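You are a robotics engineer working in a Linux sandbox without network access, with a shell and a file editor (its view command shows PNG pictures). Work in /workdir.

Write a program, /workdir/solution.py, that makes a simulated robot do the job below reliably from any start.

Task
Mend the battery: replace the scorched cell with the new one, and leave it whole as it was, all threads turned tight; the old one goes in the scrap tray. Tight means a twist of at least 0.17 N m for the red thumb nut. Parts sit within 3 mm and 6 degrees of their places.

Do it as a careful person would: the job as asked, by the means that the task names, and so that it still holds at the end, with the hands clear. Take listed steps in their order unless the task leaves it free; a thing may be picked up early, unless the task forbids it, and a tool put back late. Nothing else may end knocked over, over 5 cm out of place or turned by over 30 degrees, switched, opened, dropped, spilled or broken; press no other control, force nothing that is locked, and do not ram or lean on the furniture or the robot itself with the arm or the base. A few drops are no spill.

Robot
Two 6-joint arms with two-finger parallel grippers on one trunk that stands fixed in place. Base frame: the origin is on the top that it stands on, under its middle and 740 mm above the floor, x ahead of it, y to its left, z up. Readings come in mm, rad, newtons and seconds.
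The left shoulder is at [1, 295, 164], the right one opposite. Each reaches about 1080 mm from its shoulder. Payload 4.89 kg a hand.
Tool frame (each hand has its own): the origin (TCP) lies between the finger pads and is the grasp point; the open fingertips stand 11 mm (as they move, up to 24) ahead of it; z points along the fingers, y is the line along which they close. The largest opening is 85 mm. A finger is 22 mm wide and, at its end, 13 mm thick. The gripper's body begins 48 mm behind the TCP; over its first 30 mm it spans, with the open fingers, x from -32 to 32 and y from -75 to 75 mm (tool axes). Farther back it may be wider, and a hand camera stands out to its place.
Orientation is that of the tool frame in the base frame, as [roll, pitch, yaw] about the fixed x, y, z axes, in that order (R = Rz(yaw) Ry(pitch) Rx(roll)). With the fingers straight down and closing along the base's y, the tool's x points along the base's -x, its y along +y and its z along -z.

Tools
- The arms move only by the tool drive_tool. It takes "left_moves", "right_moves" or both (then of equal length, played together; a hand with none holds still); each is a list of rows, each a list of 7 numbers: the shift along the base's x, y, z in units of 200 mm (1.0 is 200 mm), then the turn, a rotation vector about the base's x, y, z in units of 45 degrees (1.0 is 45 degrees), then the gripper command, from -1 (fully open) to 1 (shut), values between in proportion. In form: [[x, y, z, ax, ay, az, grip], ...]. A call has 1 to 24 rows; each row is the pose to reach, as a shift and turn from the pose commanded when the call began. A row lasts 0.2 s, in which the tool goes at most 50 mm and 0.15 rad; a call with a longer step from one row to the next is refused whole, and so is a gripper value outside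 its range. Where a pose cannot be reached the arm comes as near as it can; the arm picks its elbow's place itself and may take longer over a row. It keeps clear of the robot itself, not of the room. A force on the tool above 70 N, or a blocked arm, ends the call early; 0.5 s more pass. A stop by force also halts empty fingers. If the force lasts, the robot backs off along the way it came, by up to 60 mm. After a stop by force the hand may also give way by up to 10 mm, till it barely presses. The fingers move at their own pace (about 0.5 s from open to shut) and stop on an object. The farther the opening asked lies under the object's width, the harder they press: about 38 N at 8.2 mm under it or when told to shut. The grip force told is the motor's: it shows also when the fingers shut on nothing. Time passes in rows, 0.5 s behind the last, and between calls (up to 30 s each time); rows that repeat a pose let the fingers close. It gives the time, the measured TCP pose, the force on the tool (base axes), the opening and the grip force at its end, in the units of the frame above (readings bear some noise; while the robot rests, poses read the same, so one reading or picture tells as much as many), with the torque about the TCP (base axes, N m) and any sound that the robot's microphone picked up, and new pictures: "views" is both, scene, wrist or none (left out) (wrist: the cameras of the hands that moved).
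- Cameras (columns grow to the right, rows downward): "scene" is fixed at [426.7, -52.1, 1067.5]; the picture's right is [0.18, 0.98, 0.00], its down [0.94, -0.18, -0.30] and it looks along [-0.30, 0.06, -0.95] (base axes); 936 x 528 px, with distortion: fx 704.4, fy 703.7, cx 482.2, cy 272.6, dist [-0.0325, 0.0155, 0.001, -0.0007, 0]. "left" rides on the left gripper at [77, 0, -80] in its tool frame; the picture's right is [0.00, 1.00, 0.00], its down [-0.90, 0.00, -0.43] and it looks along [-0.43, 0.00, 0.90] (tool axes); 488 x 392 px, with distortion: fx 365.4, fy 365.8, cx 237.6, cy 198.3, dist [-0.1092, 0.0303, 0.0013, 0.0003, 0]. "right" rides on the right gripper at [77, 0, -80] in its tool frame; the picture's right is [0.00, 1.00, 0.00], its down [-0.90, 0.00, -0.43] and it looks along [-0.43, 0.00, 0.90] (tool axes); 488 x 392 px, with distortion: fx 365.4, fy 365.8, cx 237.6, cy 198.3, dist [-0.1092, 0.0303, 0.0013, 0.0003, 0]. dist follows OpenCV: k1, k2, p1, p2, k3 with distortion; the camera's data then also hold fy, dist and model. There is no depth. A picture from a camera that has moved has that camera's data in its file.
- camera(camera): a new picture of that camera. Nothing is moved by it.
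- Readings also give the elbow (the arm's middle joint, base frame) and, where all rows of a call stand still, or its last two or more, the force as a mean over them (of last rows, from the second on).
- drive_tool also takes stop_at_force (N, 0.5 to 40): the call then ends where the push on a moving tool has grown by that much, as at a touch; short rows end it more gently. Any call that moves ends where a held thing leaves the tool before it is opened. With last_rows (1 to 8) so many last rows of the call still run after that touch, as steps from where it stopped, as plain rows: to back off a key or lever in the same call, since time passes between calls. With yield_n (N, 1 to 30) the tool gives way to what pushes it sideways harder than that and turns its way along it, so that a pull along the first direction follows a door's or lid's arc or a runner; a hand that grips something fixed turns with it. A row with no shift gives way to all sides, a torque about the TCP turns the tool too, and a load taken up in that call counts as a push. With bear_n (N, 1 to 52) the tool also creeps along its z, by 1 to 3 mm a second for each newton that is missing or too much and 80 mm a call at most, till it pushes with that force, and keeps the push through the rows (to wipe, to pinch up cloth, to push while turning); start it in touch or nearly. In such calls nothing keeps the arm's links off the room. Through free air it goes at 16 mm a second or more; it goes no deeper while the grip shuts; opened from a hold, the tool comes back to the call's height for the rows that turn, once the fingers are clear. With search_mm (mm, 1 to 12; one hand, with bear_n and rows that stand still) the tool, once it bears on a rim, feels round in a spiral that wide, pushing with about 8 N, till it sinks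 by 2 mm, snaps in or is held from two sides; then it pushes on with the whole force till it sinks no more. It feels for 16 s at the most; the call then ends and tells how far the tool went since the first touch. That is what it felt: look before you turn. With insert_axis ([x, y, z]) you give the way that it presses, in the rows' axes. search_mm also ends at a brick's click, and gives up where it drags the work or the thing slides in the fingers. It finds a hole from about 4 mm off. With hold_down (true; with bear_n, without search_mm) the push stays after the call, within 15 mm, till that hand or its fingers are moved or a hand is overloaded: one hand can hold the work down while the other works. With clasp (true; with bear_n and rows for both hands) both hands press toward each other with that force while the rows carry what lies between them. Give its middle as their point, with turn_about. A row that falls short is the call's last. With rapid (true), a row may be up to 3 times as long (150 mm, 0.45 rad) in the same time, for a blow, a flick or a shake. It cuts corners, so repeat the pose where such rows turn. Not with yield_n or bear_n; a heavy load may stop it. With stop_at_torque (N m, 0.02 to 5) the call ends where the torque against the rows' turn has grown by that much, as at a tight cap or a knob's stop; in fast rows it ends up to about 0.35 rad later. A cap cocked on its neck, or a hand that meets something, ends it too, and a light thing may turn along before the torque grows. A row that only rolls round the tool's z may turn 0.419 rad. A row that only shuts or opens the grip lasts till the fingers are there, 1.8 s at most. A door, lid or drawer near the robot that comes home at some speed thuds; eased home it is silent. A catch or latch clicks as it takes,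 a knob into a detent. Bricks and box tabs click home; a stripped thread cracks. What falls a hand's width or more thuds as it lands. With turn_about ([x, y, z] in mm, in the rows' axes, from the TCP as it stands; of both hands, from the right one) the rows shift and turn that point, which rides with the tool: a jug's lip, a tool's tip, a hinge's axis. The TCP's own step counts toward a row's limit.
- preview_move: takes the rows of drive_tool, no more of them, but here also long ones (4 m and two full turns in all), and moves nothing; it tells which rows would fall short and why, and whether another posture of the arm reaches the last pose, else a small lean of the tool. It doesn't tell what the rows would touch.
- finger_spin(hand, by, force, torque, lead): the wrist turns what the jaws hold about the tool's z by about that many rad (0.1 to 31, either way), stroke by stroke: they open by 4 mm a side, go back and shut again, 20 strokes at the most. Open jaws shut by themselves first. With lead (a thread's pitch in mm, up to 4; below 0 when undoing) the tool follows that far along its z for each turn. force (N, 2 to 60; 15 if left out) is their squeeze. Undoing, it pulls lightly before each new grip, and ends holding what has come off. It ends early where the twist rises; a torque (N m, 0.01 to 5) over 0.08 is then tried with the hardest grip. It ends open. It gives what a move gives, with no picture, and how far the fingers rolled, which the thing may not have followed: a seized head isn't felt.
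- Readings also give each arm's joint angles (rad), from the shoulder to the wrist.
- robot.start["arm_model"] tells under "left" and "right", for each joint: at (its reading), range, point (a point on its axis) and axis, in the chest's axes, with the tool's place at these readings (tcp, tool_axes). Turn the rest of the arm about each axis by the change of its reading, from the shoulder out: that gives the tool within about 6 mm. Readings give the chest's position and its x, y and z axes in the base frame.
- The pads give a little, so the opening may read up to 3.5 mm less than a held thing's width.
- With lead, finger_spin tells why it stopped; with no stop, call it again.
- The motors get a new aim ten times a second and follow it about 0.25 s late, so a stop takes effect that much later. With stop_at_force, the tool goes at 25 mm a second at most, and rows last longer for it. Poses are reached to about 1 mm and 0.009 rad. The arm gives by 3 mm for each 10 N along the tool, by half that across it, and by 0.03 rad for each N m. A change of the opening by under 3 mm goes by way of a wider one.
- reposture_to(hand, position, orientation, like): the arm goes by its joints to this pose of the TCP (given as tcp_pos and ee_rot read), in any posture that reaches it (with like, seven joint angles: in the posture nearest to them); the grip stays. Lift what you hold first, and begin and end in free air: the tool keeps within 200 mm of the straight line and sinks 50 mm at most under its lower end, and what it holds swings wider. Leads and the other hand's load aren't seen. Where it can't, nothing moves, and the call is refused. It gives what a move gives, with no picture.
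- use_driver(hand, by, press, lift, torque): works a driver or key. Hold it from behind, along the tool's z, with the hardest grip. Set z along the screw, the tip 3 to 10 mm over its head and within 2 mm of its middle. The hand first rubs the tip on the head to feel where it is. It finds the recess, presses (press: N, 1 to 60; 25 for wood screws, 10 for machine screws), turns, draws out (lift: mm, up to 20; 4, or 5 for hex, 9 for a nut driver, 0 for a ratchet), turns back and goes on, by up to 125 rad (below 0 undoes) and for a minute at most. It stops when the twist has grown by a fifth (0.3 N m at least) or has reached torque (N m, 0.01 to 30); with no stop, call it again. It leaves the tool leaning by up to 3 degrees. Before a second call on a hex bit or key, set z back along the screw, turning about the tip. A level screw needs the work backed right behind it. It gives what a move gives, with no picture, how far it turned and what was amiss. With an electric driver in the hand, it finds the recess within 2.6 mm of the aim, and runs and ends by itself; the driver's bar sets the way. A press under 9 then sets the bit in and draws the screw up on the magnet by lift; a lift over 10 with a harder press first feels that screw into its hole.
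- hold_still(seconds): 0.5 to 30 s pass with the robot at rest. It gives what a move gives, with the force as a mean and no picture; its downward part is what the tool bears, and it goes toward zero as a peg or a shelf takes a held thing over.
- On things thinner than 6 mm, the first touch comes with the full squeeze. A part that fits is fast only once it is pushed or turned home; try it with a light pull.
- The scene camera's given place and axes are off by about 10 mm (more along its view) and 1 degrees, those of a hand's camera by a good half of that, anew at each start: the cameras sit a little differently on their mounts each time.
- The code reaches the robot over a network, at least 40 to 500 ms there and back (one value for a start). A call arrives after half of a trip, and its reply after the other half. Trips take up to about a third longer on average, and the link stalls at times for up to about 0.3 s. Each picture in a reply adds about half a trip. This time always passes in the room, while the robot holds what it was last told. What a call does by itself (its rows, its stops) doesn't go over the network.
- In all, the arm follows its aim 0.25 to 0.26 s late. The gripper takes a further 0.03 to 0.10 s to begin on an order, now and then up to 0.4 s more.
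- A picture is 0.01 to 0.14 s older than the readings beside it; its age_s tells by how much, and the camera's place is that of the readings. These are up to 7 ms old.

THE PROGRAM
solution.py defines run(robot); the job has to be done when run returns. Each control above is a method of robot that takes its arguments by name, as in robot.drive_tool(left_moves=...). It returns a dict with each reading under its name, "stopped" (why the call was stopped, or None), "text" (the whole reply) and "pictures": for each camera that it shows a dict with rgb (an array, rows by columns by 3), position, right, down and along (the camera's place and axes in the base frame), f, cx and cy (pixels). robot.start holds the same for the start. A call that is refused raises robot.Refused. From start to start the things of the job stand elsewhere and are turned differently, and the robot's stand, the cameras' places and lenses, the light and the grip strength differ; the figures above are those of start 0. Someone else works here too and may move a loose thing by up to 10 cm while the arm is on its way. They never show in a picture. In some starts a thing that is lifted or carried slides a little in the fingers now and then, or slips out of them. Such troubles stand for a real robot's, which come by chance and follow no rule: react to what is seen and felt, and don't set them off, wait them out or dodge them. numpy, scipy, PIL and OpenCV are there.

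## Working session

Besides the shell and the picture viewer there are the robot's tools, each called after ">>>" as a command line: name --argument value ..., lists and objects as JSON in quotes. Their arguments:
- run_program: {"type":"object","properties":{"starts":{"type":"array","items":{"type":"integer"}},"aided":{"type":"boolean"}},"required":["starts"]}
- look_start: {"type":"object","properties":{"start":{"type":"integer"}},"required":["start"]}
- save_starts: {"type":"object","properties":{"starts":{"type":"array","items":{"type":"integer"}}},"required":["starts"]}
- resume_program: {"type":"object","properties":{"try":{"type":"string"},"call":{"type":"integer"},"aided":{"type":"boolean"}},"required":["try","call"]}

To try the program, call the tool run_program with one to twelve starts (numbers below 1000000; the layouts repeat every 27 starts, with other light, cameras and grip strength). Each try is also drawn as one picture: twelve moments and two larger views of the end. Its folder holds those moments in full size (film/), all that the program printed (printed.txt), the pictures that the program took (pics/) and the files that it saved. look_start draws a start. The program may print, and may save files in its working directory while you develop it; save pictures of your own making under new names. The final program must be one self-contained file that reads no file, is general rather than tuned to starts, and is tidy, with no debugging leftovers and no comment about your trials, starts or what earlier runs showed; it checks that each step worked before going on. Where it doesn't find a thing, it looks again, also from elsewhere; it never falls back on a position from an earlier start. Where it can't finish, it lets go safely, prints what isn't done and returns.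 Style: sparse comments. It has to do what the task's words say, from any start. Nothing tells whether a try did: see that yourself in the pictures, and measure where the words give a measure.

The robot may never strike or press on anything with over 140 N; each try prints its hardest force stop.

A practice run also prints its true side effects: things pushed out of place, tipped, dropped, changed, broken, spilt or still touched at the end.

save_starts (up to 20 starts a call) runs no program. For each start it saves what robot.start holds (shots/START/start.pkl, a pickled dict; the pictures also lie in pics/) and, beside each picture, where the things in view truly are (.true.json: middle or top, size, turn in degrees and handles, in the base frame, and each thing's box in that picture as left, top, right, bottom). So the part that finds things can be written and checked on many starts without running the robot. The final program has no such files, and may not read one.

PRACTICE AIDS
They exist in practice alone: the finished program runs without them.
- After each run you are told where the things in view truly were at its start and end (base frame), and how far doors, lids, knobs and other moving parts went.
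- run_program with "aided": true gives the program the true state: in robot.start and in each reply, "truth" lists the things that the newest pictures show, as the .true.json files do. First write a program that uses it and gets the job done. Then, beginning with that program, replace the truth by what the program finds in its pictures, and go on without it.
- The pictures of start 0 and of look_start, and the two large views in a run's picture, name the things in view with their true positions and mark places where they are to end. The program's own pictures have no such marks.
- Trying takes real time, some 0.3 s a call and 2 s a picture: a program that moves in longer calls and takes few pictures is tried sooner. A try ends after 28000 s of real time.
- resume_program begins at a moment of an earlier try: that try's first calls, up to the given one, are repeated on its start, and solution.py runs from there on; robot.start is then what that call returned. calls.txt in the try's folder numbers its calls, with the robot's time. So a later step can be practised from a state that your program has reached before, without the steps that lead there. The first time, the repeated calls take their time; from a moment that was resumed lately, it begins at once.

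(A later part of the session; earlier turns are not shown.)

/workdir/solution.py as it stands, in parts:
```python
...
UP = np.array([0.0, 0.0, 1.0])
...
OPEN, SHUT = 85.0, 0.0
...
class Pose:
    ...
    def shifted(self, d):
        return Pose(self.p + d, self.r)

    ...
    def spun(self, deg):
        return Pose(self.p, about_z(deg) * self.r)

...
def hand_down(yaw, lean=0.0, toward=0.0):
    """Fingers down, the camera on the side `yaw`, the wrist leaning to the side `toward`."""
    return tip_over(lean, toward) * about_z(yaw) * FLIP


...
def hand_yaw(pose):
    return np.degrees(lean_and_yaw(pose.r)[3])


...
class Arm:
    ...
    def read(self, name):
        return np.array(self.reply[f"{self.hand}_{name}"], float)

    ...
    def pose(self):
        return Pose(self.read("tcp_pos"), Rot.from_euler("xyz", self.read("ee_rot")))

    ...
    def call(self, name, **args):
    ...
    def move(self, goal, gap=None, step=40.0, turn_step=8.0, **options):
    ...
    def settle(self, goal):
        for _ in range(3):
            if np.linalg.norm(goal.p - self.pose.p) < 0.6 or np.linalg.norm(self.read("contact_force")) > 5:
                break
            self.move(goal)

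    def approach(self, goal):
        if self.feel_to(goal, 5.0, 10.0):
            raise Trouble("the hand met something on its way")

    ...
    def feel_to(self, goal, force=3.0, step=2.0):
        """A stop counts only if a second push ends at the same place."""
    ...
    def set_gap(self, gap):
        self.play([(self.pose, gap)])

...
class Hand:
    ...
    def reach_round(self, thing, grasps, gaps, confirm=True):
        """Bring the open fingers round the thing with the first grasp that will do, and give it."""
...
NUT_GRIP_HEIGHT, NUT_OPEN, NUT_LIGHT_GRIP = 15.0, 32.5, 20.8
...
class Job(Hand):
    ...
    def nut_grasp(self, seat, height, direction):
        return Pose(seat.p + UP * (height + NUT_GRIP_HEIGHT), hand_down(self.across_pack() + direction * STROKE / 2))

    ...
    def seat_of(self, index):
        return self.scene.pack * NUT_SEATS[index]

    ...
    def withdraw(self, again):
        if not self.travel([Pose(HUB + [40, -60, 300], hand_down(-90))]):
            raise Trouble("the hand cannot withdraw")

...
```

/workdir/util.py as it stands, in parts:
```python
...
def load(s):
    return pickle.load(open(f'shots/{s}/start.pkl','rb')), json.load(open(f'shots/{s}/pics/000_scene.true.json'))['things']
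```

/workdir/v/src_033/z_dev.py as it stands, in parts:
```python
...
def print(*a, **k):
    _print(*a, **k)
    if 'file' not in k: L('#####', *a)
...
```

>>> run_program --starts '[5404,5405,5406,5409,5410,5411,5412,5413,5414,5415,5416,5417]'

```text
start 5404: the program ran to its end; ended at 930 s after 410 calls; force stops 0; side effects: none; picture: runs/033_start5404/film.png
truly, at the start (base frame, mm): green cell middle [104.0, -178.0, 45.0], turned 90.0 degrees; green cell middle [104.0, -154.0, 45.0], turned 90.0 degrees; green cell middle [104.0, -130.0, 45.0], turned 90.0 degrees; green cell middle [104.0, -106.0, 45.0], turned 90.0 degrees; new cell middle [153.0, -193.0, 39.0], turned 57.0 degrees; green cell middle [56.0, -106.0, 45.0], turned 90.0 degrees; green cell middle [56.0, -82.0, 45.0], turned 90.0 degrees; orange pack lid middle [80.0, -130.0, 91.0], turned 90.0 degrees; red thumb nut middle [80.0, -170.0, 92.0], turned 90.0 degrees; red thumb nut middle [80.0, -90.0, 92.0], turned 90.0 degrees; scorched cell middle [104.0, -82.0, 45.0], turned 90.0 degrees
truly, at the end (base frame, mm): green cell middle [103.0, -179.0, 45.0], turned 89.0 degrees; green cell middle [103.0, -155.0, 45.0], turned 89.0 degrees; green cell middle [104.0, -131.0, 45.0], turned 90.0 degrees; green cell middle [105.0, -106.0, 45.0], turned 90.0 degrees; new cell middle [105.0, -82.0, 45.0], turned 16.0 degrees; green cell middle [56.0, -106.0, 45.0], turned 90.0 degrees; green cell middle [56.0, -82.0, 45.0], turned 90.0 degrees; orange pack lid middle [80.0, -129.0, 91.0], turned 89.0 degrees; red thumb nut middle [79.0, -170.0, 92.0], turned -33.0 degrees; red thumb nut middle [81.0, -90.0, 92.0], turned 41.0 degrees; scorched cell middle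 [36.0, 158.0, 37.0], turned 126.0 degrees; scrap tray top [14.0, 138.0, 4.0], turned 92.0 degrees; cell holder middle [80.0, -130.0, 54.0], turned 89.0 degrees; scrap tray middle [14.0, 138.0, 15.0], turned 92.0 degrees
Done: find the pack.
Done: get the new cell ready.
Done: take the first nut off.
Done: take the second nut off.
Done: take the lid off.
Done: find the scorched cell.
Done: put the scorched cell in the scrap tray.
Done: put the new cell in.
Done: put the lid on.
The nut holds 0.24 N m.
Done: screw the first nut tight.
The nut holds 0.30 N m.
Done: screw the second nut tight.
The nut holds 0.24 N m.
Done: check the first nut again.
Done: withdraw the hand.

start 5405: the program ran to its end; ended at 962 s after 426 calls; force stops 0; side effects: none; picture: runs/033_start5405/film.png
truly, at the start (base frame, mm): green cell middle [154.0, -128.0, 45.0], turned 90.0 degrees; green cell middle [154.0, -104.0, 45.0], turned 90.0 degrees; green cell middle [154.0, -80.0, 45.0], turned 90.0 degrees; green cell middle [154.0, -56.0, 45.0], turned 90.0 degrees; new cell middle [203.0, -44.0, 39.0], turned -31.0 degrees; green cell middle [106.0, -56.0, 45.0], turned 90.0 degrees; green cell middle [106.0, -32.0, 45.0], turned 90.0 degrees; orange pack lid middle [130.0, -80.0, 91.0], turned 90.0 degrees; red thumb nut middle [130.0, -120.0, 92.0], turned 90.0 degrees; red thumb nut middle [130.0, -40.0, 92.0], turned 90.0 degrees; scorched cell middle [154.0, -32.0, 45.0], turned 90.0 degrees; scrap tray top [10.0, 146.0, 4.0], turned 103.0 degrees
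truly, at the end (base frame, mm): green cell middle [153.0, -128.0, 45.0], turned 89.0 degrees; green cell middle [153.0, -104.0, 45.0], turned 90.0 degrees; green cell middle [154.0, -80.0, 45.0], turned 89.0 degrees; green cell middle [154.0, -56.0, 45.0], turned 89.0 degrees; new cell middle [154.0, -32.0, 45.0], turned -73.0 degrees; green cell middle [106.0, -55.0, 45.0], turned 89.0 degrees; green cell middle [106.0, -31.0, 45.0], turned 89.0 degrees; orange pack lid middle [130.0, -79.0, 91.0], turned 89.0 degrees; red thumb nut middle [129.0, -120.0, 92.0], turned 100.0 degrees; red thumb nut middle [131.0, -40.0, 92.0], turned 121.0 degrees; scorched cell middle [25.0, 172.0, 37.0], turned 128.0 degrees; scrap tray top [10.0, 146.0, 4.0], turned 103.0 degrees; cell holder middle [130.0, -80.0, 54.0], turned 89.0 degrees
Done: find the pack.
Done: get the new cell ready.
Done: take the first nut off.
Done: take the second nut off.
Done: take the lid off.
Done: find the scorched cell.
Done: put the scorched cell in the scrap tray.
Done: put the new cell in.
Done: put the lid on.
The nut holds 0.28 N m.
Done: screw the first nut tight.
The nut holds 0.27 N m.
Done: screw the second nut tight.
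The nut holds 0.23 N m.
Done: check the first nut again.
Done: withdraw the hand.

start 5406: the program ran to its end; ended at 1039 s after 458 calls; force stops 0; side effects: none; picture: runs/033_start5406/film.png
truly, at the start (base frame, mm): green cell middle [154.0, -28.0, 45.0], turned 90.0 degrees; green cell middle [154.0, -4.0, 45.0], turned 90.0 degrees; green cell middle [154.0, 20.0, 45.0], turned 90.0 degrees; green cell middle [154.0, 44.0, 45.0], turned 90.0 degrees; new cell middle [173.0, 284.0, 33.0], turned 153.0 degrees; green cell middle [106.0, -28.0, 45.0], turned 90.0 degrees; orange pack lid middle [130.0, 20.0, 91.0], turned 90.0 degrees; red thumb nut middle [130.0, -20.0, 92.0], turned 90.0 degrees; red thumb nut middle [130.0, 60.0, 92.0], turned 90.0 degrees; scorched cell middle [154.0, 68.0, 45.0], turned 90.0 degrees; scrap tray top [11.0, 225.0, 4.0], turned 104.0 degrees; cell holder middle [130.0, 20.0, 54.0], turned 90.0 degrees; purple sample tube middle [245.0, 619.0, 42.0], turned 90.0 degrees
truly, at the end (base frame, mm): green cell middle [153.0, -29.0, 45.0], turned 89.0 degrees; green cell middle [154.0, -5.0, 45.0], turned 88.0 degrees; green cell middle [154.0, 19.0, 45.0], turned 89.0 degrees; green cell middle [155.0, 43.0, 45.0], turned 88.0 degrees; new cell middle [155.0, 67.0, 45.0], turned 111.0 degrees; green cell middle [105.0, -28.0, 45.0], turned 88.0 degrees; orange pack lid middle [129.0, 20.0, 91.0], turned 89.0 degrees; red thumb nut middle [129.0, -20.0, 92.0], turned 0.0 degrees; red thumb nut middle [131.0, 60.0, 92.0], turned 121.0 degrees; scorched cell middle [12.0, 223.0, 37.0], turned 131.0 degrees; scrap tray top [11.0, 225.0, 4.0], turned 104.0 degrees; cell holder middle [130.0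, 20.0, 54.0], turned 89.0 degrees
Done: find the pack.
Done: get the new cell ready.
Done: take the first nut off.
Done: take the second nut off.
Done: take the lid off.
Done: find the scorched cell.
Done: put the scorched cell in the scrap tray.
Done: put the new cell in.
Done: put the lid on.
The nut holds 0.23 N m.
Done: screw the first nut tight.
The nut holds 0.24 N m.
Done: screw the second nut tight.
The nut holds 0.23 N m.
Done: check the first nut again.
Done: withdraw the hand.

start 5409: the program ran to its end; ended at 973 s after 399 calls; force stops 0; side effects: none; picture: runs/033_start5409/film.png
truly, at the start (base frame, mm): green cell middle [154.0, -128.0, 45.0], turned 90.0 degrees; green cell middle [154.0, -104.0, 45.0], turned 90.0 degrees; green cell middle [154.0, -80.0, 45.0], turned 90.0 degrees; green cell middle [154.0, -56.0, 45.0], turned 90.0 degrees; new cell middle [263.0, 26.0, 33.0], turned -75.0 degrees; green cell middle [106.0, -56.0, 45.0], turned 90.0 degrees; green cell middle [106.0, -32.0, 45.0], turned 90.0 degrees; orange pack lid middle [130.0, -80.0, 91.0], turned 90.0 degrees; red thumb nut middle [130.0, -120.0, 92.0], turned 90.0 degrees; red thumb nut middle [130.0, -40.0, 92.0], turned 90.0 degrees; scorched cell middle [154.0, -32.0, 45.0], turned 90.0 degrees; scrap tray top [34.0, 132.0, 4.0], turned 85.0 degrees; cell holder middle [130.0, -80.0, 54.0], turned 90.0 degrees
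truly, at the end (base frame, mm): green cell middle [153.0, -128.0, 45.0], turned 89.0 degrees; green cell middle [154.0, -104.0, 45.0], turned 90.0 degrees; green cell middle [154.0, -80.0, 45.0], turned 90.0 degrees; green cell middle [155.0, -56.0, 45.0], turned 88.0 degrees; new cell middle [155.0, -31.0, 45.0], turned -115.0 degrees; green cell middle [106.0, -55.0, 45.0], turned 90.0 degrees; green cell middle [107.0, -31.0, 45.0], turned 90.0 degrees; orange pack lid middle [130.0, -79.0, 91.0], turned 89.0 degrees; red thumb nut middle [130.0, -120.0, 92.0], turned 84.0 degrees; red thumb nut middle [131.0, -40.0, 92.0], turned 125.0 degrees; scorched cell middle [39.0, 150.0, 37.0], turned 130.0 degrees; scrap tray top [34.0, 132.0, 4.0], turned 84.0 degrees; cell holder middle [130.0, -80.0, 54.0], turned 89.0 degrees; scrap tray middle [34.0, 132.0, 15.0], turned 84.0 degrees
Done: find the pack.
Done: get the new cell ready.
Done: take the first nut off.
Done: take the second nut off.
Done: take the lid off.
Done: find the scorched cell.
Done: put the scorched cell in the scrap tray.
Done: put the new cell in.
Done: put the lid on.
The nut holds 0.23 N m.
Done: screw the first nut tight.
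The nut holds 0.23 N m.
Done: screw the second nut tight.
The nut holds 0.24 N m.
Done: check the first nut again.
Done: withdraw the hand.

start 5410: the program ran to its end; ended at 997 s after 448 calls; force stops 0; side effects: none; picture: runs/033_start5410/film.png
truly, at the start (base frame, mm): green cell middle [104.0, -178.0, 45.0], turned 90.0 degrees; green cell middle [104.0, -154.0, 45.0], turned 90.0 degrees; green cell middle [104.0, -130.0, 45.0], turned 90.0 degrees; green cell middle [104.0, -106.0, 45.0], turned 90.0 degrees; new cell middle [195.0, 140.0, 33.0], turned -24.0 degrees; green cell middle [56.0, -106.0, 45.0], turned 90.0 degrees; green cell middle [56.0, -82.0, 45.0], turned 90.0 degrees; orange pack lid middle [80.0, -130.0, 91.0], turned 90.0 degrees; red thumb nut middle [80.0, -170.0, 92.0], turned 90.0 degrees; red thumb nut middle [80.0, -90.0, 92.0], turned 90.0 degrees; scorched cell middle [104.0, -82.0, 45.0], turned 90.0 degrees; scrap tray top [70.0, 137.0, 4.0], turned 108.0 degrees
truly, at the end (base frame, mm): green cell middle [103.0, -179.0, 45.0], turned 90.0 degrees; green cell middle [104.0, -155.0, 45.0], turned 90.0 degrees; green cell middle [104.0, -131.0, 45.0], turned 90.0 degrees; green cell middle [105.0, -106.0, 45.0], turned 90.0 degrees; new cell middle [105.0, -82.0, 45.0], turned -63.0 degrees; green cell middle [57.0, -106.0, 45.0], turned 90.0 degrees; green cell middle [57.0, -81.0, 45.0], turned 90.0 degrees; orange pack lid middle [80.0, -129.0, 91.0], turned 89.0 degrees; red thumb nut middle [79.0, -170.0, 92.0], turned 58.0 degrees; red thumb nut middle [81.0, -90.0, 92.0], turned 125.0 degrees; scorched cell middle [69.0, 135.0, 37.0], turned 130.0 degrees; scrap tray top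 [70.0, 137.0, 4.0], turned 108.0 degrees; cell holder middle [80.0, -130.0, 54.0], turned 89.0 degrees; scrap tray middle [70.0, 137.0, 15.0], turned 108.0 degrees
Done: find the pack.
Done: get the new cell ready.
Done: take the first nut off.
Done: take the second nut off.
Done: take the lid off.
Done: find the scorched cell.
Done: put the scorched cell in the scrap tray.
Done: put the new cell in.
Done: put the lid on.
The nut holds 0.23 N m.
Done: screw the first nut tight.
The nut holds 0.32 N m.
Done: screw the second nut tight.
The nut holds 0.26 N m.
Done: check the first nut again.
Done: withdraw the hand.

start 5411: the program ran to its end; ended at 933 s after 422 calls; force stops 0; side effects: none; picture: runs/033_start5411/film.png
truly, at the start (base frame, mm): green cell middle [154.0, -28.0, 45.0], turned 90.0 degrees; green cell middle [154.0, -4.0, 45.0], turned 90.0 degrees; green cell middle [154.0, 20.0, 45.0], turned 90.0 degrees; green cell middle [154.0, 44.0, 45.0], turned 90.0 degrees; new cell middle [276.0, 199.0, 33.0], turned 13.0 degrees; green cell middle [106.0, -28.0, 45.0], turned 90.0 degrees; orange pack lid middle [130.0, 20.0, 91.0], turned 90.0 degrees; red thumb nut middle [130.0, -20.0, 92.0], turned 90.0 degrees; red thumb nut middle [130.0, 60.0, 92.0], turned 90.0 degrees; scorched cell middle [154.0, 68.0, 45.0], turned 90.0 degrees; scrap tray top [26.0, 235.0, 4.0], turned 89.0 degrees; green sample tube middle [245.0, 563.0, 42.0], turned 90.0 degrees; purple sample tube middle [245.0, 619.0, 42.0], turned 90.0 degrees; red sample tube middle [245.0, 675.0, 42.0], turned 90.0 degrees; blue sample tube middle [245.0, 731.0, 42.0], turned 90.0 degrees
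truly, at the end (base frame, mm): green cell middle [153.0, -29.0, 45.0], turned 89.0 degrees; green cell middle [154.0, -5.0, 45.0], turned 90.0 degrees; green cell middle [154.0, 19.0, 45.0], turned 89.0 degrees; green cell middle [154.0, 44.0, 45.0], turned 89.0 degrees; new cell middle [155.0, 68.0, 45.0], turned -28.0 degrees; green cell middle [105.0, -28.0, 45.0], turned 89.0 degrees; orange pack lid middle [130.0, 21.0, 91.0], turned 89.0 degrees; red thumb nut middle [129.0, -20.0, 92.0], turned -6.0 degrees; red thumb nut middle [131.0, 60.0, 92.0], turned 117.0 degrees; cell holder middle [130.0, 20.0, 54.0], turned 89.0 degrees
Done: find the pack.
Done: get the new cell ready.
Done: take the first nut off.
Done: take the second nut off.
Done: take the lid off.
Done: find the scorched cell.
Done: put the scorched cell in the scrap tray.
Done: put the new cell in.
Done: put the lid on.
The nut holds 0.23 N m.
Done: screw the first nut tight.
The nut holds 0.22 N m.
Done: screw the second nut tight.
The nut holds 0.23 N m.
Done: check the first nut again.
Done: withdraw the hand.

start 5412: the program ran to its end; ended at 1051 s after 412 calls; force stops 0; side effects: none; picture: runs/033_start5412/film.png
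truly, at the start (base frame, mm): green cell middle [154.0, -128.0, 45.0], turned 90.0 degrees; green cell middle [154.0, -104.0, 45.0], turned 90.0 degrees; green cell middle [154.0, -80.0, 45.0], turned 90.0 degrees; green cell middle [154.0, -56.0, 45.0], turned 90.0 degrees; new cell middle [237.0, 108.0, 37.0], turned 18.0 degrees; green cell middle [106.0, -56.0, 45.0], turned 90.0 degrees; green cell middle [106.0, -32.0, 45.0], turned 90.0 degrees; orange pack lid middle [130.0, -80.0, 91.0], turned 90.0 degrees; red thumb nut middle [130.0, -120.0, 92.0], turned 90.0 degrees; red thumb nut middle [130.0, -40.0, 92.0], turned 90.0 degrees; scorched cell middle [154.0, -32.0, 45.0], turned 90.0 degrees; scrap tray top [80.0, 190.0, 4.0], turned 67.0 degrees
truly, at the end (base frame, mm): green cell middle [153.0, -129.0, 45.0], turned 91.0 degrees; green cell middle [154.0, -105.0, 45.0], turned 89.0 degrees; green cell middle [154.0, -81.0, 45.0], turned 89.0 degrees; green cell middle [155.0, -57.0, 45.0], turned 91.0 degrees; new cell middle [155.0, -32.0, 45.0], turned -29.0 degrees; green cell middle [106.0, -56.0, 45.0], turned 90.0 degrees; green cell middle [107.0, -32.0, 45.0], turned 89.0 degrees; orange pack lid middle [130.0, -80.0, 91.0], turned 89.0 degrees; red thumb nut middle [129.0, -120.0, 92.0], turned 58.0 degrees; red thumb nut middle [131.0, -40.0, 92.0], turned 86.0 degrees; scorched cell middle [81.0, 188.0, 37.0], turned 130.0 degrees; scrap tray top [80.0, 190.0, 4.0], turned 67.0 degrees; cell holder middle [130.0, -80.0, 54.0], turned 89.0 degrees; scrap tray middle [80.0, 190.0, 15.0], turned 67.0 degrees
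Done: find the pack.
Done: get the new cell ready.
Done: take the first nut off.
Done: take the second nut off.
Done: take the lid off.
Done: find the scorched cell.
Done: put the scorched cell in the scrap tray.
Done: put the new cell in.
Done: put the lid on.
The nut holds 0.25 N m.
Done: screw the first nut tight.
The nut holds 0.24 N m.
Done: screw the second nut tight.
The nut holds 0.26 N m.
Done: check the first nut again.
Done: withdraw the hand.

start 5413: the program ran to its end; ended at 954 s after 429 calls; force stops 0; side effects: none; picture: runs/033_start5413/film.png
truly, at the start (base frame, mm): green cell middle [154.0, -28.0, 45.0], turned 90.0 degrees; green cell middle [154.0, -4.0, 45.0], turned 90.0 degrees; green cell middle [154.0, 20.0, 45.0], turned 90.0 degrees; green cell middle [154.0, 44.0, 45.0], turned 90.0 degrees; new cell middle [206.0, 261.0, 33.0], turned 40.0 degrees; green cell middle [106.0, -28.0, 45.0], turned 90.0 degrees; green cell middle [106.0, -4.0, 45.0], turned 90.0 degrees; orange pack lid middle [130.0, 20.0, 91.0], turned 90.0 degrees; red thumb nut middle [130.0, -20.0, 92.0], turned 90.0 degrees; red thumb nut middle [130.0, 60.0, 92.0], turned 90.0 degrees; scorched cell middle [154.0, 68.0, 45.0], turned 90.0 degrees; scrap tray top [71.0, 223.0, 4.0], turned 75.0 degrees; green sample tube middle [245.0, 563.0, 42.0], turned 90.0 degrees; purple sample tube middle [245.0, 619.0, 42.0], turned 90.0 degrees; red sample tube middle [245.0, 675.0, 42.0], turned 90.0 degrees; blue sample tube middle [245.0, 731.0, 42.0], turned 90.0 degrees
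truly, at the end (base frame, mm): green cell middle [154.0, -29.0, 45.0], turned 90.0 degrees; green cell middle [154.0, -5.0, 45.0], turned 89.0 degrees; green cell middle [155.0, 19.0, 45.0], turned 89.0 degrees; green cell middle [155.0, 44.0, 45.0], turned 90.0 degrees; new cell middle [155.0, 68.0, 45.0], turned -2.0 degrees; green cell middle [106.0, -28.0, 45.0], turned 89.0 degrees; green cell middle [106.0, -4.0, 45.0], turned 90.0 degrees; orange pack lid middle [130.0, 20.0, 91.0], turned 89.0 degrees; red thumb nut middle [130.0, -20.0, 92.0], turned 2.0 degrees; red thumb nut middle [131.0, 60.0, 92.0], turned 70.0 degrees; scorched cell middle [71.0, 221.0, 37.0], turned 131.0 degrees; scrap tray top [71.0, 223.0, 4.0], turned 75.0 degrees; cell holder middle [130.0, 20.0, 54.0], turned 89.0 degrees
Done: find the pack.
Done: get the new cell ready.
Done: take the first nut off.
Done: take the second nut off.
Done: take the lid off.
Done: find the scorched cell.
Done: put the scorched cell in the scrap tray.
Done: put the new cell in.
Done: put the lid on.
The nut holds 0.22 N m.
Done: screw the first nut tight.
The nut holds 0.24 N m.
Done: screw the second nut tight.
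The nut holds 0.22 N m.
Done: check the first nut again.
Done: withdraw the hand.

start 5414: the program ran to its end; ended at 992 s after 422 calls; force stops 0; side effects: none; picture: runs/033_start5414/film.png
truly, at the start (base frame, mm): green cell middle [154.0, -78.0, 45.0], turned 90.0 degrees; green cell middle [154.0, -54.0, 45.0], turned 90.0 degrees; green cell middle [154.0, -30.0, 45.0], turned 90.0 degrees; green cell middle [154.0, -6.0, 45.0], turned 90.0 degrees; new cell middle [240.0, 253.0, 33.0], turned 59.0 degrees; green cell middle [106.0, -6.0, 45.0], turned 90.0 degrees; green cell middle [106.0, 18.0, 45.0], turned 90.0 degrees; orange pack lid middle [130.0, -30.0, 91.0], turned 90.0 degrees; red thumb nut middle [130.0, -70.0, 92.0], turned 90.0 degrees; red thumb nut middle [130.0, 10.0, 92.0], turned 90.0 degrees; scorched cell middle [154.0, 18.0, 45.0], turned 90.0 degrees; scrap tray top [25.0, 192.0, 4.0], turned 80.0 degrees
truly, at the end (base frame, mm): green cell middle [154.0, -79.0, 45.0], turned 90.0 degrees; green cell middle [154.0, -55.0, 45.0], turned 89.0 degrees; green cell middle [154.0, -31.0, 45.0], turned 90.0 degrees; green cell middle [155.0, -6.0, 45.0], turned 90.0 degrees; new cell middle [155.0, 18.0, 45.0], turned 19.0 degrees; green cell middle [106.0, -6.0, 45.0], turned 90.0 degrees; green cell middle [107.0, 18.0, 45.0], turned 90.0 degrees; orange pack lid middle [130.0, -30.0, 91.0], turned 89.0 degrees; red thumb nut middle [129.0, -70.0, 92.0], turned 64.0 degrees; red thumb nut middle [131.0, 10.0, 92.0], turned 125.0 degrees; cell holder middle [130.0, -30.0, 54.0], turned 89.0 degrees
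Done: find the pack.
Done: get the new cell ready.
Done: take the first nut off.
Done: take the second nut off.
Done: take the lid off.
Done: find the scorched cell.
Done: put the scorched cell in the scrap tray.
Done: put the new cell in.
Done: put the lid on.
The nut holds 0.28 N m.
Done: screw the first nut tight.
The nut holds 0.27 N m.
Done: screw the second nut tight.
The nut holds 0.22 N m.
Done: check the first nut again.
Done: withdraw the hand.

start 5415: the program ran to its end; ended at 877 s after 398 calls; force stops 0; side effects: none; picture: runs/033_start5415/film.png
truly, at the start (base frame, mm): green cell middle [154.0, -178.0, 45.0], turned 90.0 degrees; green cell middle [154.0, -154.0, 45.0], turned 90.0 degrees; green cell middle [154.0, -130.0, 45.0], turned 90.0 degrees; green cell middle [154.0, -106.0, 45.0], turned 90.0 degrees; new cell middle [238.0, -172.0, 33.0], turned -82.0 degrees; green cell middle [106.0, -106.0, 45.0], turned 90.0 degrees; green cell middle [106.0, -82.0, 45.0], turned 90.0 degrees; orange pack lid middle [130.0, -130.0, 91.0], turned 90.0 degrees; red thumb nut middle [130.0, -170.0, 92.0], turned 90.0 degrees; red thumb nut middle [130.0, -90.0, 92.0], turned 90.0 degrees; scorched cell middle [154.0, -82.0, 45.0], turned 90.0 degrees; scrap tray top [134.0, 149.0, 4.0], turned 68.0 degrees; cell holder middle [130.0, -130.0, 54.0], turned 90.0 degrees
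truly, at the end (base frame, mm): green cell middle [154.0, -179.0, 45.0], turned 92.0 degrees; green cell middle [154.0, -155.0, 45.0], turned 91.0 degrees; green cell middle [154.0, -131.0, 45.0], turned 89.0 degrees; green cell middle [154.0, -106.0, 45.0], turned 90.0 degrees; new cell middle [154.0, -82.0, 45.0], turned -124.0 degrees; green cell middle [106.0, -130.0, 45.0], turned 89.0 degrees; green cell middle [106.0, -106.0, 45.0], turned 90.0 degrees; green cell middle [106.0, -82.0, 45.0], turned 90.0 degrees; orange pack lid middle [130.0, -130.0, 91.0], turned 89.0 degrees; red thumb nut middle [130.0, -170.0, 92.0], turned -32.0 degrees; red thumb nut middle [131.0, -90.0, 92.0], turned -20.0 degrees; scorched cell middle [135.0, 146.0, 37.0], turned 130.0 degrees; scrap tray top [134.0, 149.0, 4.0], turned 68.0 degrees; cell holder middle [130.0, -130.0, 54.0], turned 89.0 degrees; scrap tray middle [134.0, 149.0, 15.0], turned 68.0 degrees
Done: find the pack.
Done: get the new cell ready.
Done: take the first nut off.
Done: take the second nut off.
Done: take the lid off.
Done: find the scorched cell.
Done: put the scorched cell in the scrap tray.
Done: put the new cell in.
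Done: put the lid on.
The nut holds 0.23 N m.
Done: screw the first nut tight.
The nut holds 0.27 N m.
Done: screw the second nut tight.
The nut holds 0.27 N m.
Done: check the first nut again.
Done: withdraw the hand.

start 5416: the program ran to its end; ended at 935 s after 414 calls; force stops 0; side effects: none; picture: runs/033_start5416/film.png
truly, at the start (base frame, mm): green cell middle [154.0, -128.0, 45.0], turned 90.0 degrees; green cell middle [154.0, -104.0, 45.0], turned 90.0 degrees; green cell middle [154.0, -80.0, 45.0], turned 90.0 degrees; green cell middle [154.0, -56.0, 45.0], turned 90.0 degrees; new cell middle [120.0, 57.0, 33.0], turned 157.0 degrees; green cell middle [106.0, -56.0, 45.0], turned 90.0 degrees; green cell middle [106.0, -32.0, 45.0], turned 90.0 degrees; orange pack lid middle [130.0, -80.0, 91.0], turned 90.0 degrees; red thumb nut middle [130.0, -120.0, 92.0], turned 90.0 degrees; red thumb nut middle [130.0, -40.0, 92.0], turned 90.0 degrees; scorched cell middle [154.0, -32.0, 45.0], turned 90.0 degrees; scrap tray top [49.0, 181.0, 4.0], turned 115.0 degrees
truly, at the end (base frame, mm): green cell middle [153.0, -128.0, 45.0], turned 89.0 degrees; green cell middle [154.0, -104.0, 45.0], turned 89.0 degrees; green cell middle [154.0, -80.0, 45.0], turned 88.0 degrees; green cell middle [154.0, -56.0, 45.0], turned 89.0 degrees; new cell middle [154.0, -31.0, 45.0], turned 117.0 degrees; green cell middle [106.0, -55.0, 45.0], turned 90.0 degrees; green cell middle [106.0, -31.0, 45.0], turned 91.0 degrees; orange pack lid middle [129.0, -79.0, 91.0], turned 89.0 degrees; red thumb nut middle [130.0, -119.0, 92.0], turned 123.0 degrees; red thumb nut middle [130.0, -39.0, 92.0], turned 125.0 degrees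; scorched cell middle [48.0, 180.0, 37.0], turned 130.0 degrees; cell holder middle [130.0, -79.0, 54.0], turned 89.0 degrees; scrap tray middle [49.0, 181.0, 15.0], turned 115.0 degrees
Done: find the pack.
Done: get the new cell ready.
Done: take the first nut off.
Done: take the second nut off.
Done: take the lid off.
Done: find the scorched cell.
Done: put the scorched cell in the scrap tray.
Done: put the new cell in.
Done: put the lid on.
The nut holds 0.23 N m.
Done: screw the first nut tight.
The nut holds 0.26 N m.
Done: screw the second nut tight.
The nut holds 0.25 N m.
Done: check the first nut again.
Done: withdraw the hand.

start 5417: the program ran to its end; ended at 945 s after 429 calls; force stops 0; side effects: none; picture: runs/033_start5417/film.png
truly, at the start (base frame, mm): green cell middle [154.0, -128.0, 45.0], turned 90.0 degrees; green cell middle [154.0, -104.0, 45.0], turned 90.0 degrees; green cell middle [154.0, -80.0, 45.0], turned 90.0 degrees; green cell middle [154.0, -56.0, 45.0], turned 90.0 degrees; new cell middle [225.0, 165.0, 33.0], turned -100.0 degrees; green cell middle [106.0, -56.0, 45.0], turned 90.0 degrees; green cell middle [106.0, -32.0, 45.0], turned 90.0 degrees; orange pack lid middle [130.0, -80.0, 91.0], turned 90.0 degrees; red thumb nut middle [130.0, -120.0, 92.0], turned 90.0 degrees; red thumb nut middle [130.0, -40.0, 92.0], turned 90.0 degrees; scorched cell middle [154.0, -32.0, 45.0], turned 90.0 degrees; scrap tray top [108.0, 145.0, 4.0], turned 69.0 degrees
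truly, at the end (base frame, mm): green cell middle [153.0, -129.0, 45.0], turned 91.0 degrees; green cell middle [154.0, -105.0, 45.0], turned 90.0 degrees; green cell middle [154.0, -81.0, 45.0], turned 89.0 degrees; green cell middle [155.0, -56.0, 45.0], turned 89.0 degrees; new cell middle [155.0, -32.0, 45.0], turned -141.0 degrees; green cell middle [106.0, -56.0, 45.0], turned 91.0 degrees; green cell middle [106.0, -32.0, 45.0], turned 91.0 degrees; orange pack lid middle [130.0, -80.0, 91.0], turned 89.0 degrees; red thumb nut middle [130.0, -120.0, 92.0], turned 107.0 degrees; red thumb nut middle [131.0, -40.0, 92.0], turned 32.0 degrees; scorched cell middle [108.0, 144.0, 37.0], turned 129.0 degrees; scrap tray top [108.0, 145.0, 4.0], turned 69.0 degrees; cell holder middle [130.0, -80.0, 54.0], turned 89.0 degrees; scrap tray middle [108.0, 145.0, 15.0], turned 69.0 degrees
Done: find the pack.
Done: get the new cell ready.
Done: take the first nut off.
Done: take the second nut off.
Done: take the lid off.
Done: find the scorched cell.
Done: put the scorched cell in the scrap tray.
Done: put the new cell in.
Done: put the lid on.
The nut holds 0.26 N m.
Done: screw the first nut tight.
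The nut holds 0.22 N m.
Done: screw the second nut tight.
The nut holds 0.23 N m.
Done: check the first nut again.
Done: withdraw the hand.
```

```bash
cd /workdir; ls runs/033_start5411 runs/033_start5411/film; ls runs/033_start5411/pics | grep png | tr '\n' ' '; echo; tail -3 runs/033_start5411/calls.txt | cut -c1-200; tail -2 runs/033_start5413/calls.txt | cut -c1-200; grep -n camera runs/033_start5411/calls.txt | cut -c1-70 | head -50
```

```text
runs/033_start5411:
calls.txt
film
film.png
pics
printed.txt
solution.py

runs/033_start5411/film:
00_0s.png
01_38s.png
02_62s.png
03_95s.png
04_146s.png
05_199s.png
06_292s.png
07_371s.png
08_522s.png
09_730s.png
10_812s.png
11_933s.png
000_left.png 000_right.png 000_scene.png 008_right.png 011_right.png 015_right.png 018_right.png 022_right.png 026_right.png 029_right.png 033_right.png 036_right.png 040_right.png 043_right.png 047_right.png 053_right.png 077_right.png 081_right.png 093_right.png 140_right.png 182_right.png 202_right.png 205_right.png 209_right.png 212_right.png 231_right.png 239_right.png 243_right.png 249_right.png 252_right.png 257_right.png 277_right.png 280_right.png 284_right.png 289_right.png 311_right.png 316_right.png 319_right.png 322_right.png 328_right.png 367_right.png 370_right.png 389_right.png 392_right.png 397_right.png 437_right.png 440_right.png 
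420 930.0 s preview_move
421 930.8 s drive_tool
422 933.0 s drive_tool
428 952.0 s drive_tool
429 954.3 s drive_tool
6:6 13.2 s camera
9:9 16.3 s camera
12:12 19.3 s camera
15:15 22.5 s camera
18:18 25.7 s camera
21:21 32.6 s camera
24:24 35.8 s camera
27:27 38.1 s camera
30:30 40.8 s camera
33:33 44.4 s camera
36:36 48.7 s camera
39:39 54.0 s camera
43:43 61.9 s camera
63:63 88.1 s camera
66:66 93.8 s camera
76:76 108.7 s camera
111:111 243.5 s camera
146:146 379.2 s camera
165:165 407.7 s camera
168:168 410.7 s camera
171:171 421.4 s camera
174:174 425.0 s camera
192:192 450.4 s camera
200:200 461.5 s camera
203:203 467.1 s camera
209:209 474.2 s camera
212:212 479.4 s camera
217:217 484.7 s camera
236:236 514.1 s camera
239:239 516.8 s camera
242:242 521.9 s camera
247:247 529.4 s camera
268:268 557.4 s camera
273:273 566.0 s camera
276:276 568.8 s camera
279:279 574.2 s camera
284:284 582.9 s camera
320:320 717.4 s camera
323:323 723.7 s camera
341:341 744.9 s camera
344:344 750.4 s camera
349:349 759.3 s camera
386:386 890.2 s camera
389:389 896.1 s camera
```

View /workdir/runs/033_start5411/film.png

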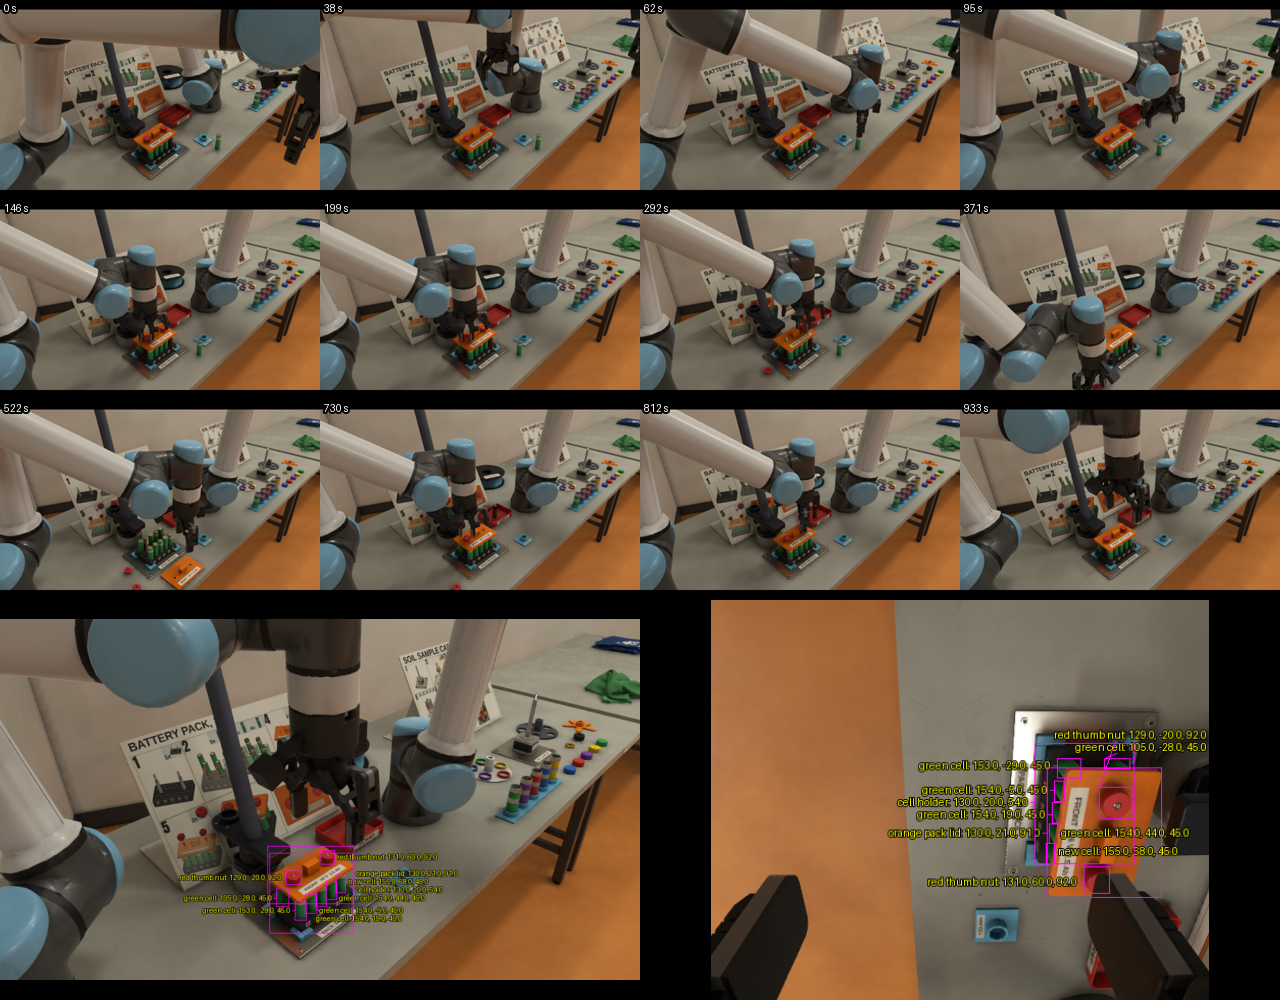

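View /workdir/runs/033_start5414/film.png

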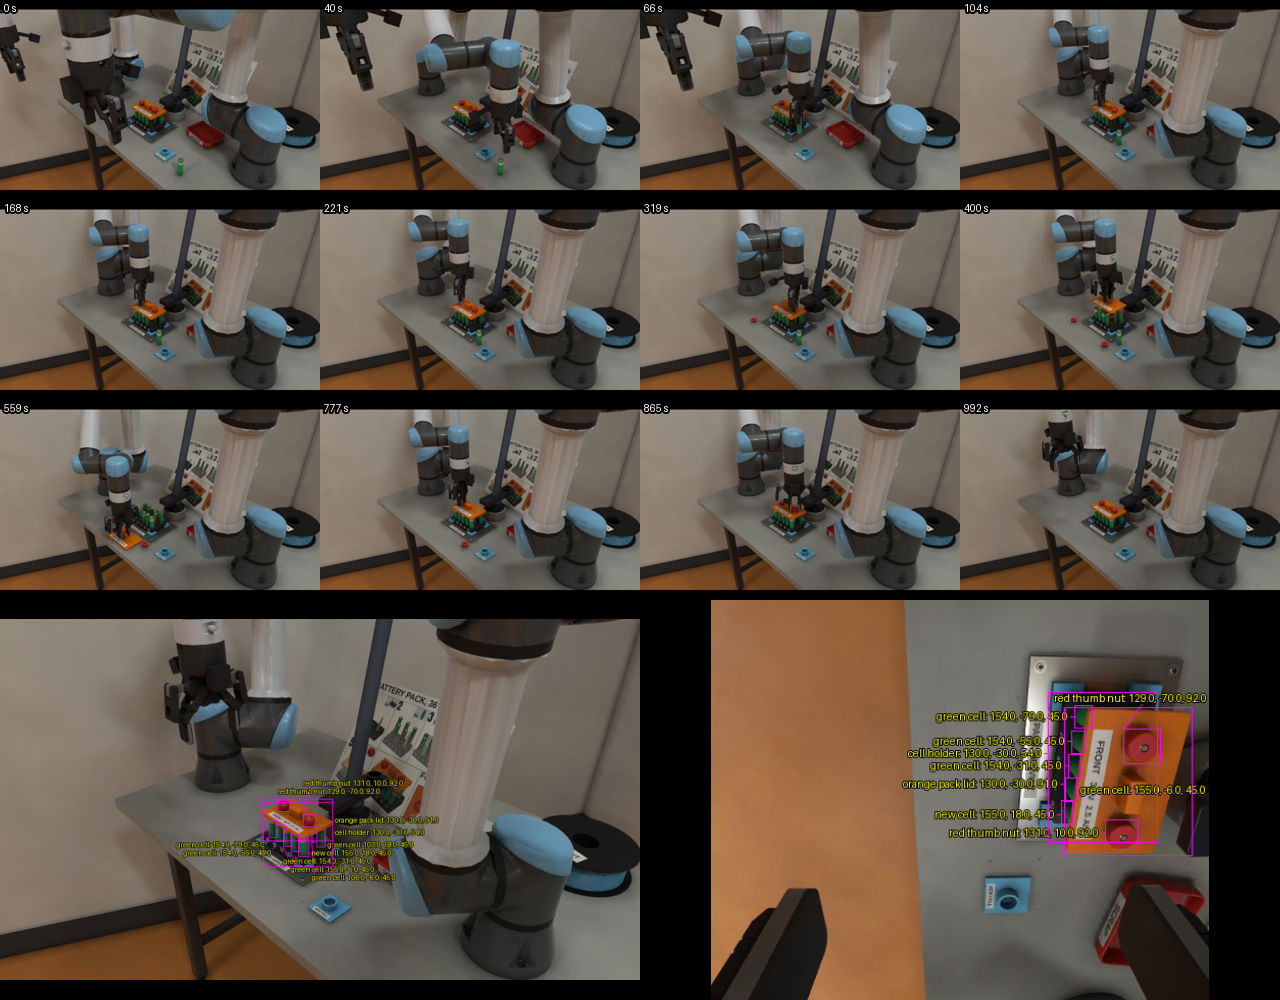

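```bash
cd /workdir && python3 - <<'E'
import glob,cv2,numpy as np,json
rows=[]
for s in (5411,5414):
    fs=sorted(glob.glob(f'runs/033_start{s}/pics/*_right.png'))
    # pictures whose camera is near the tray
    sel=[]
    for f in fs:
        j=json.load(open(f[:-4]+'.json')); p=j['position']
        if p[1]>90 and p[0]<135 and p[2]<330: sel.append(f)
    print(s,[f[-13:] for f in sel])
    ims=[cv2.imread(f) for f in sel[-2:]]
    rows.append(np.hstack(ims))
cv2.imwrite('v/tray033.png',np.vstack(rows))
E
cat > v/tightprobe.py <<'E'


def run(robot):
    arm = Arm.__new__(Arm)
    arm.robot, arm.hand, arm.reply, arm.gap_aim, arm.hold_gap, arm.calls = robot, "right", robot.start, OPEN, None, 0

    def twist(n):
        v = []
        for _ in range(n):
            arm.call("hold_still", seconds=0.5)
            v.append(arm.read("wrist_torque")[2])
        return np.mean(v)

    def nut_yaw(y):
        truth = arm.call("camera", camera="right").get("truth") or []
        return [t["yaw"] for t in truth if "nut" in t["name"] and abs(t["centre"][1] - y) < 10]

    for x, y in ((129.3, -20), (130.7, 60)):
        at = Pose([x, y, 110], hand_down(-90 + 30))
        arm.move(at.shifted(UP * 60), 32.5)
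        arm.approach(at.shifted(UP * 22))
        arm.settle(at.shifted(UP * 22))
        print("free", round(twist(12), 3), nut_yaw(y))
        arm.feel_to(at, 4.5, 4.0)
        arm.settle(at)
        arm.set_gap(SHUT)
        for k in range(14):
            print(k, "hand", round(hand_yaw(arm.pose), 1), "twist", round(twist(6), 3), "nut", nut_yaw(y))
            arm.move(arm.pose.spun(-2.0))
        arm.set_gap(32.5)
        arm.move(arm.pose.shifted(UP * 60))
        print("free", round(twist(12), 3), nut_yaw(y))
E
cat v/solution_033.py v/tightprobe.py > solution.py
```

```text
5411 ['209_right.png', '231_right.png', '239_right.png', '243_right.png']
5414 ['064_right.png', '192_right.png', '216_right.png', '225_right.png', '228_right.png', '231_right.png']
```

View /workdir/v/tray033.png

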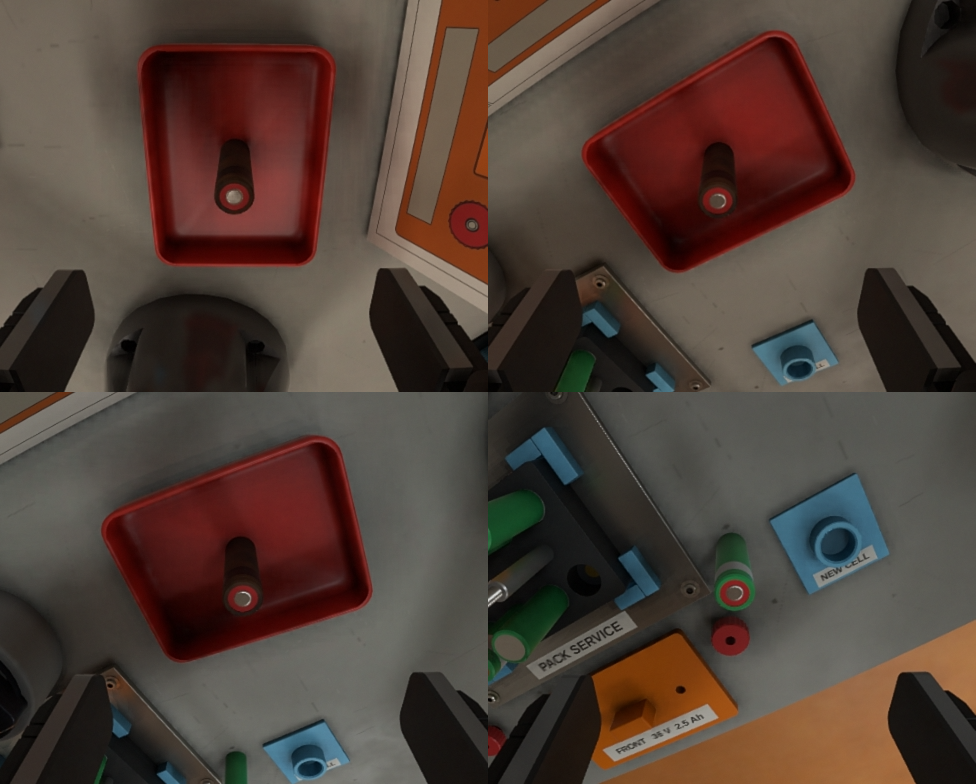

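>>> resume_program --try "033_start5411" --call 422 --aided true

```text
start 5411: the program ran to its end; ended at 1226 s after 293 calls; force stops 0; side effects: none; picture: runs/034_start5411/film.png
truly, at the start (base frame, mm): green cell middle [154.0, -28.0, 45.0], turned 90.0 degrees; green cell middle [154.0, -4.0, 45.0], turned 90.0 degrees; green cell middle [154.0, 20.0, 45.0], turned 90.0 degrees; green cell middle [154.0, 44.0, 45.0], turned 90.0 degrees; new cell middle [276.0, 199.0, 33.0], turned 13.0 degrees; green cell middle [106.0, -28.0, 45.0], turned 90.0 degrees; orange pack lid middle [130.0, 20.0, 91.0], turned 90.0 degrees; red thumb nut middle [130.0, -20.0, 92.0], turned 90.0 degrees; red thumb nut middle [130.0, 60.0, 92.0], turned 90.0 degrees; scorched cell middle [154.0, 68.0, 45.0], turned 90.0 degrees; scrap tray top [26.0, 235.0, 4.0], turned 89.0 degrees; green sample tube middle [245.0, 563.0, 42.0], turned 90.0 degrees; purple sample tube middle [245.0, 619.0, 42.0], turned 90.0 degrees; red sample tube middle [245.0, 675.0, 42.0], turned 90.0 degrees; blue sample tube middle [245.0, 731.0, 42.0], turned 90.0 degrees
truly, at the end (base frame, mm): green cell middle [153.0, -29.0, 45.0], turned 89.0 degrees; green cell middle [154.0, -5.0, 45.0], turned 89.0 degrees; green cell middle [154.0, 19.0, 45.0], turned 89.0 degrees; green cell middle [154.0, 43.0, 45.0], turned 89.0 degrees; new cell middle [155.0, 68.0, 45.0], turned -29.0 degrees; green cell middle [105.0, -28.0, 45.0], turned 89.0 degrees; orange pack lid middle [130.0, 20.0, 91.0], turned 89.0 degrees; red thumb nut middle [130.0, -110.0, 8.0], turned -4.0 degrees; red thumb nut middle [158.0, 35.0, 92.0], turned -59.0 degrees; scorched cell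 middle [28.0, 233.0, 37.0], turned 131.0 degrees; scrap tray top [26.0, 235.0, 4.0], turned 89.0 degrees; cell holder middle [130.0, 20.0, 54.0], turned 89.0 degrees; scrap tray middle [26.0, 235.0, 15.0], turned 89.0 degrees; battery pack leaflet middle [-165.0, 88.0, 133.0], turned 89.0 degrees
free 0.001 []
0 hand -60.0 twist 0.018 nut []
1 hand -61.7 twist 0.013 nut []
2 hand -63.7 twist -0.017 nut []
3 hand -65.8 twist 0.005 nut []
4 hand -67.6 twist -0.023 nut []
5 hand -69.9 twist -0.012 nut []
6 hand -71.8 twist 0.0 nut []
7 hand -73.8 twist 0.028 nut []
8 hand -75.9 twist 0.028 nut []
9 hand -78.0 twist 0.03 nut []
10 hand -79.7 twist 0.04 nut []
11 hand -81.6 twist 0.025 nut []
12 hand -83.6 twist 0.035 nut []
13 hand -85.8 twist 0.032 nut []
free -0.008 []
free 0.002 []
0 hand -60.2 twist 0.007 nut []
1 hand -61.8 twist 0.015 nut []
2 hand -64.2 twist -0.003 nut []
3 hand -65.9 twist -0.005 nut []
4 hand -68.0 twist -0.022 nut []
5 hand -70.0 twist -0.015 nut []
6 hand -72.0 twist 0.013 nut []
7 hand -74.1 twist 0.02 nut []
8 hand -75.9 twist 0.025 nut []
9 hand -77.9 twist 0.023 nut []
10 hand -79.8 twist 0.022 nut []
11 hand -81.8 twist 0.047 nut []
12 hand -83.7 twist 0.042 nut []
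13 hand -85.7 twist 0.043 nut []
free 0.0 []
```

```bash
cd /workdir && cat > v/tightprobe.py <<'E'


_jobs = []
_init = Job.__init__
def _keep(self, robot):
    _init(self, robot); _jobs.append(self)
Job.__init__ = _keep
_run = run


def run(robot):
    _run(robot)
    job = _jobs[0]; arm = job.arm

    def twist(n):
        v = []
        for _ in range(n):
            arm.call("hold_still", seconds=0.5)
            v.append(arm.read("wrist_torque")[2])
        return np.mean(v)

    def nut_yaw(y):
        truth = arm.call("camera", camera="right").get("truth") or []
        return [t["yaw"] for t in truth if "nut" in t["name"] and abs(t["centre"][1] - y) < 10]

    out = open("probe.txt", "w")
    for index in (0, 1):
        nut, seat = job.scene.nuts[index], job.seat_of(index)
        job.reach_round(nut, [job.nut_grasp(seat, 0, 1)], [NUT_OPEN], confirm=False)
        print("nut", index, "free", round(twist(8), 3), nut_yaw(seat.p[1]), file=out)
        arm.set_gap(SHUT)
        for k in range(12):
            print(k, "hand", round(hand_yaw(arm.pose), 1), "twist", round(twist(5), 3), "nut", nut_yaw(seat.p[1]), file=out, flush=True)
            arm.move(arm.pose.spun(-1.5))
        arm.set_gap(NUT_OPEN)
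    job.withdraw(False)
E
cat v/solution_033.py v/tightprobe.py > solution.py; python3 -m py_compile solution.py
```

```text
(no output)
```

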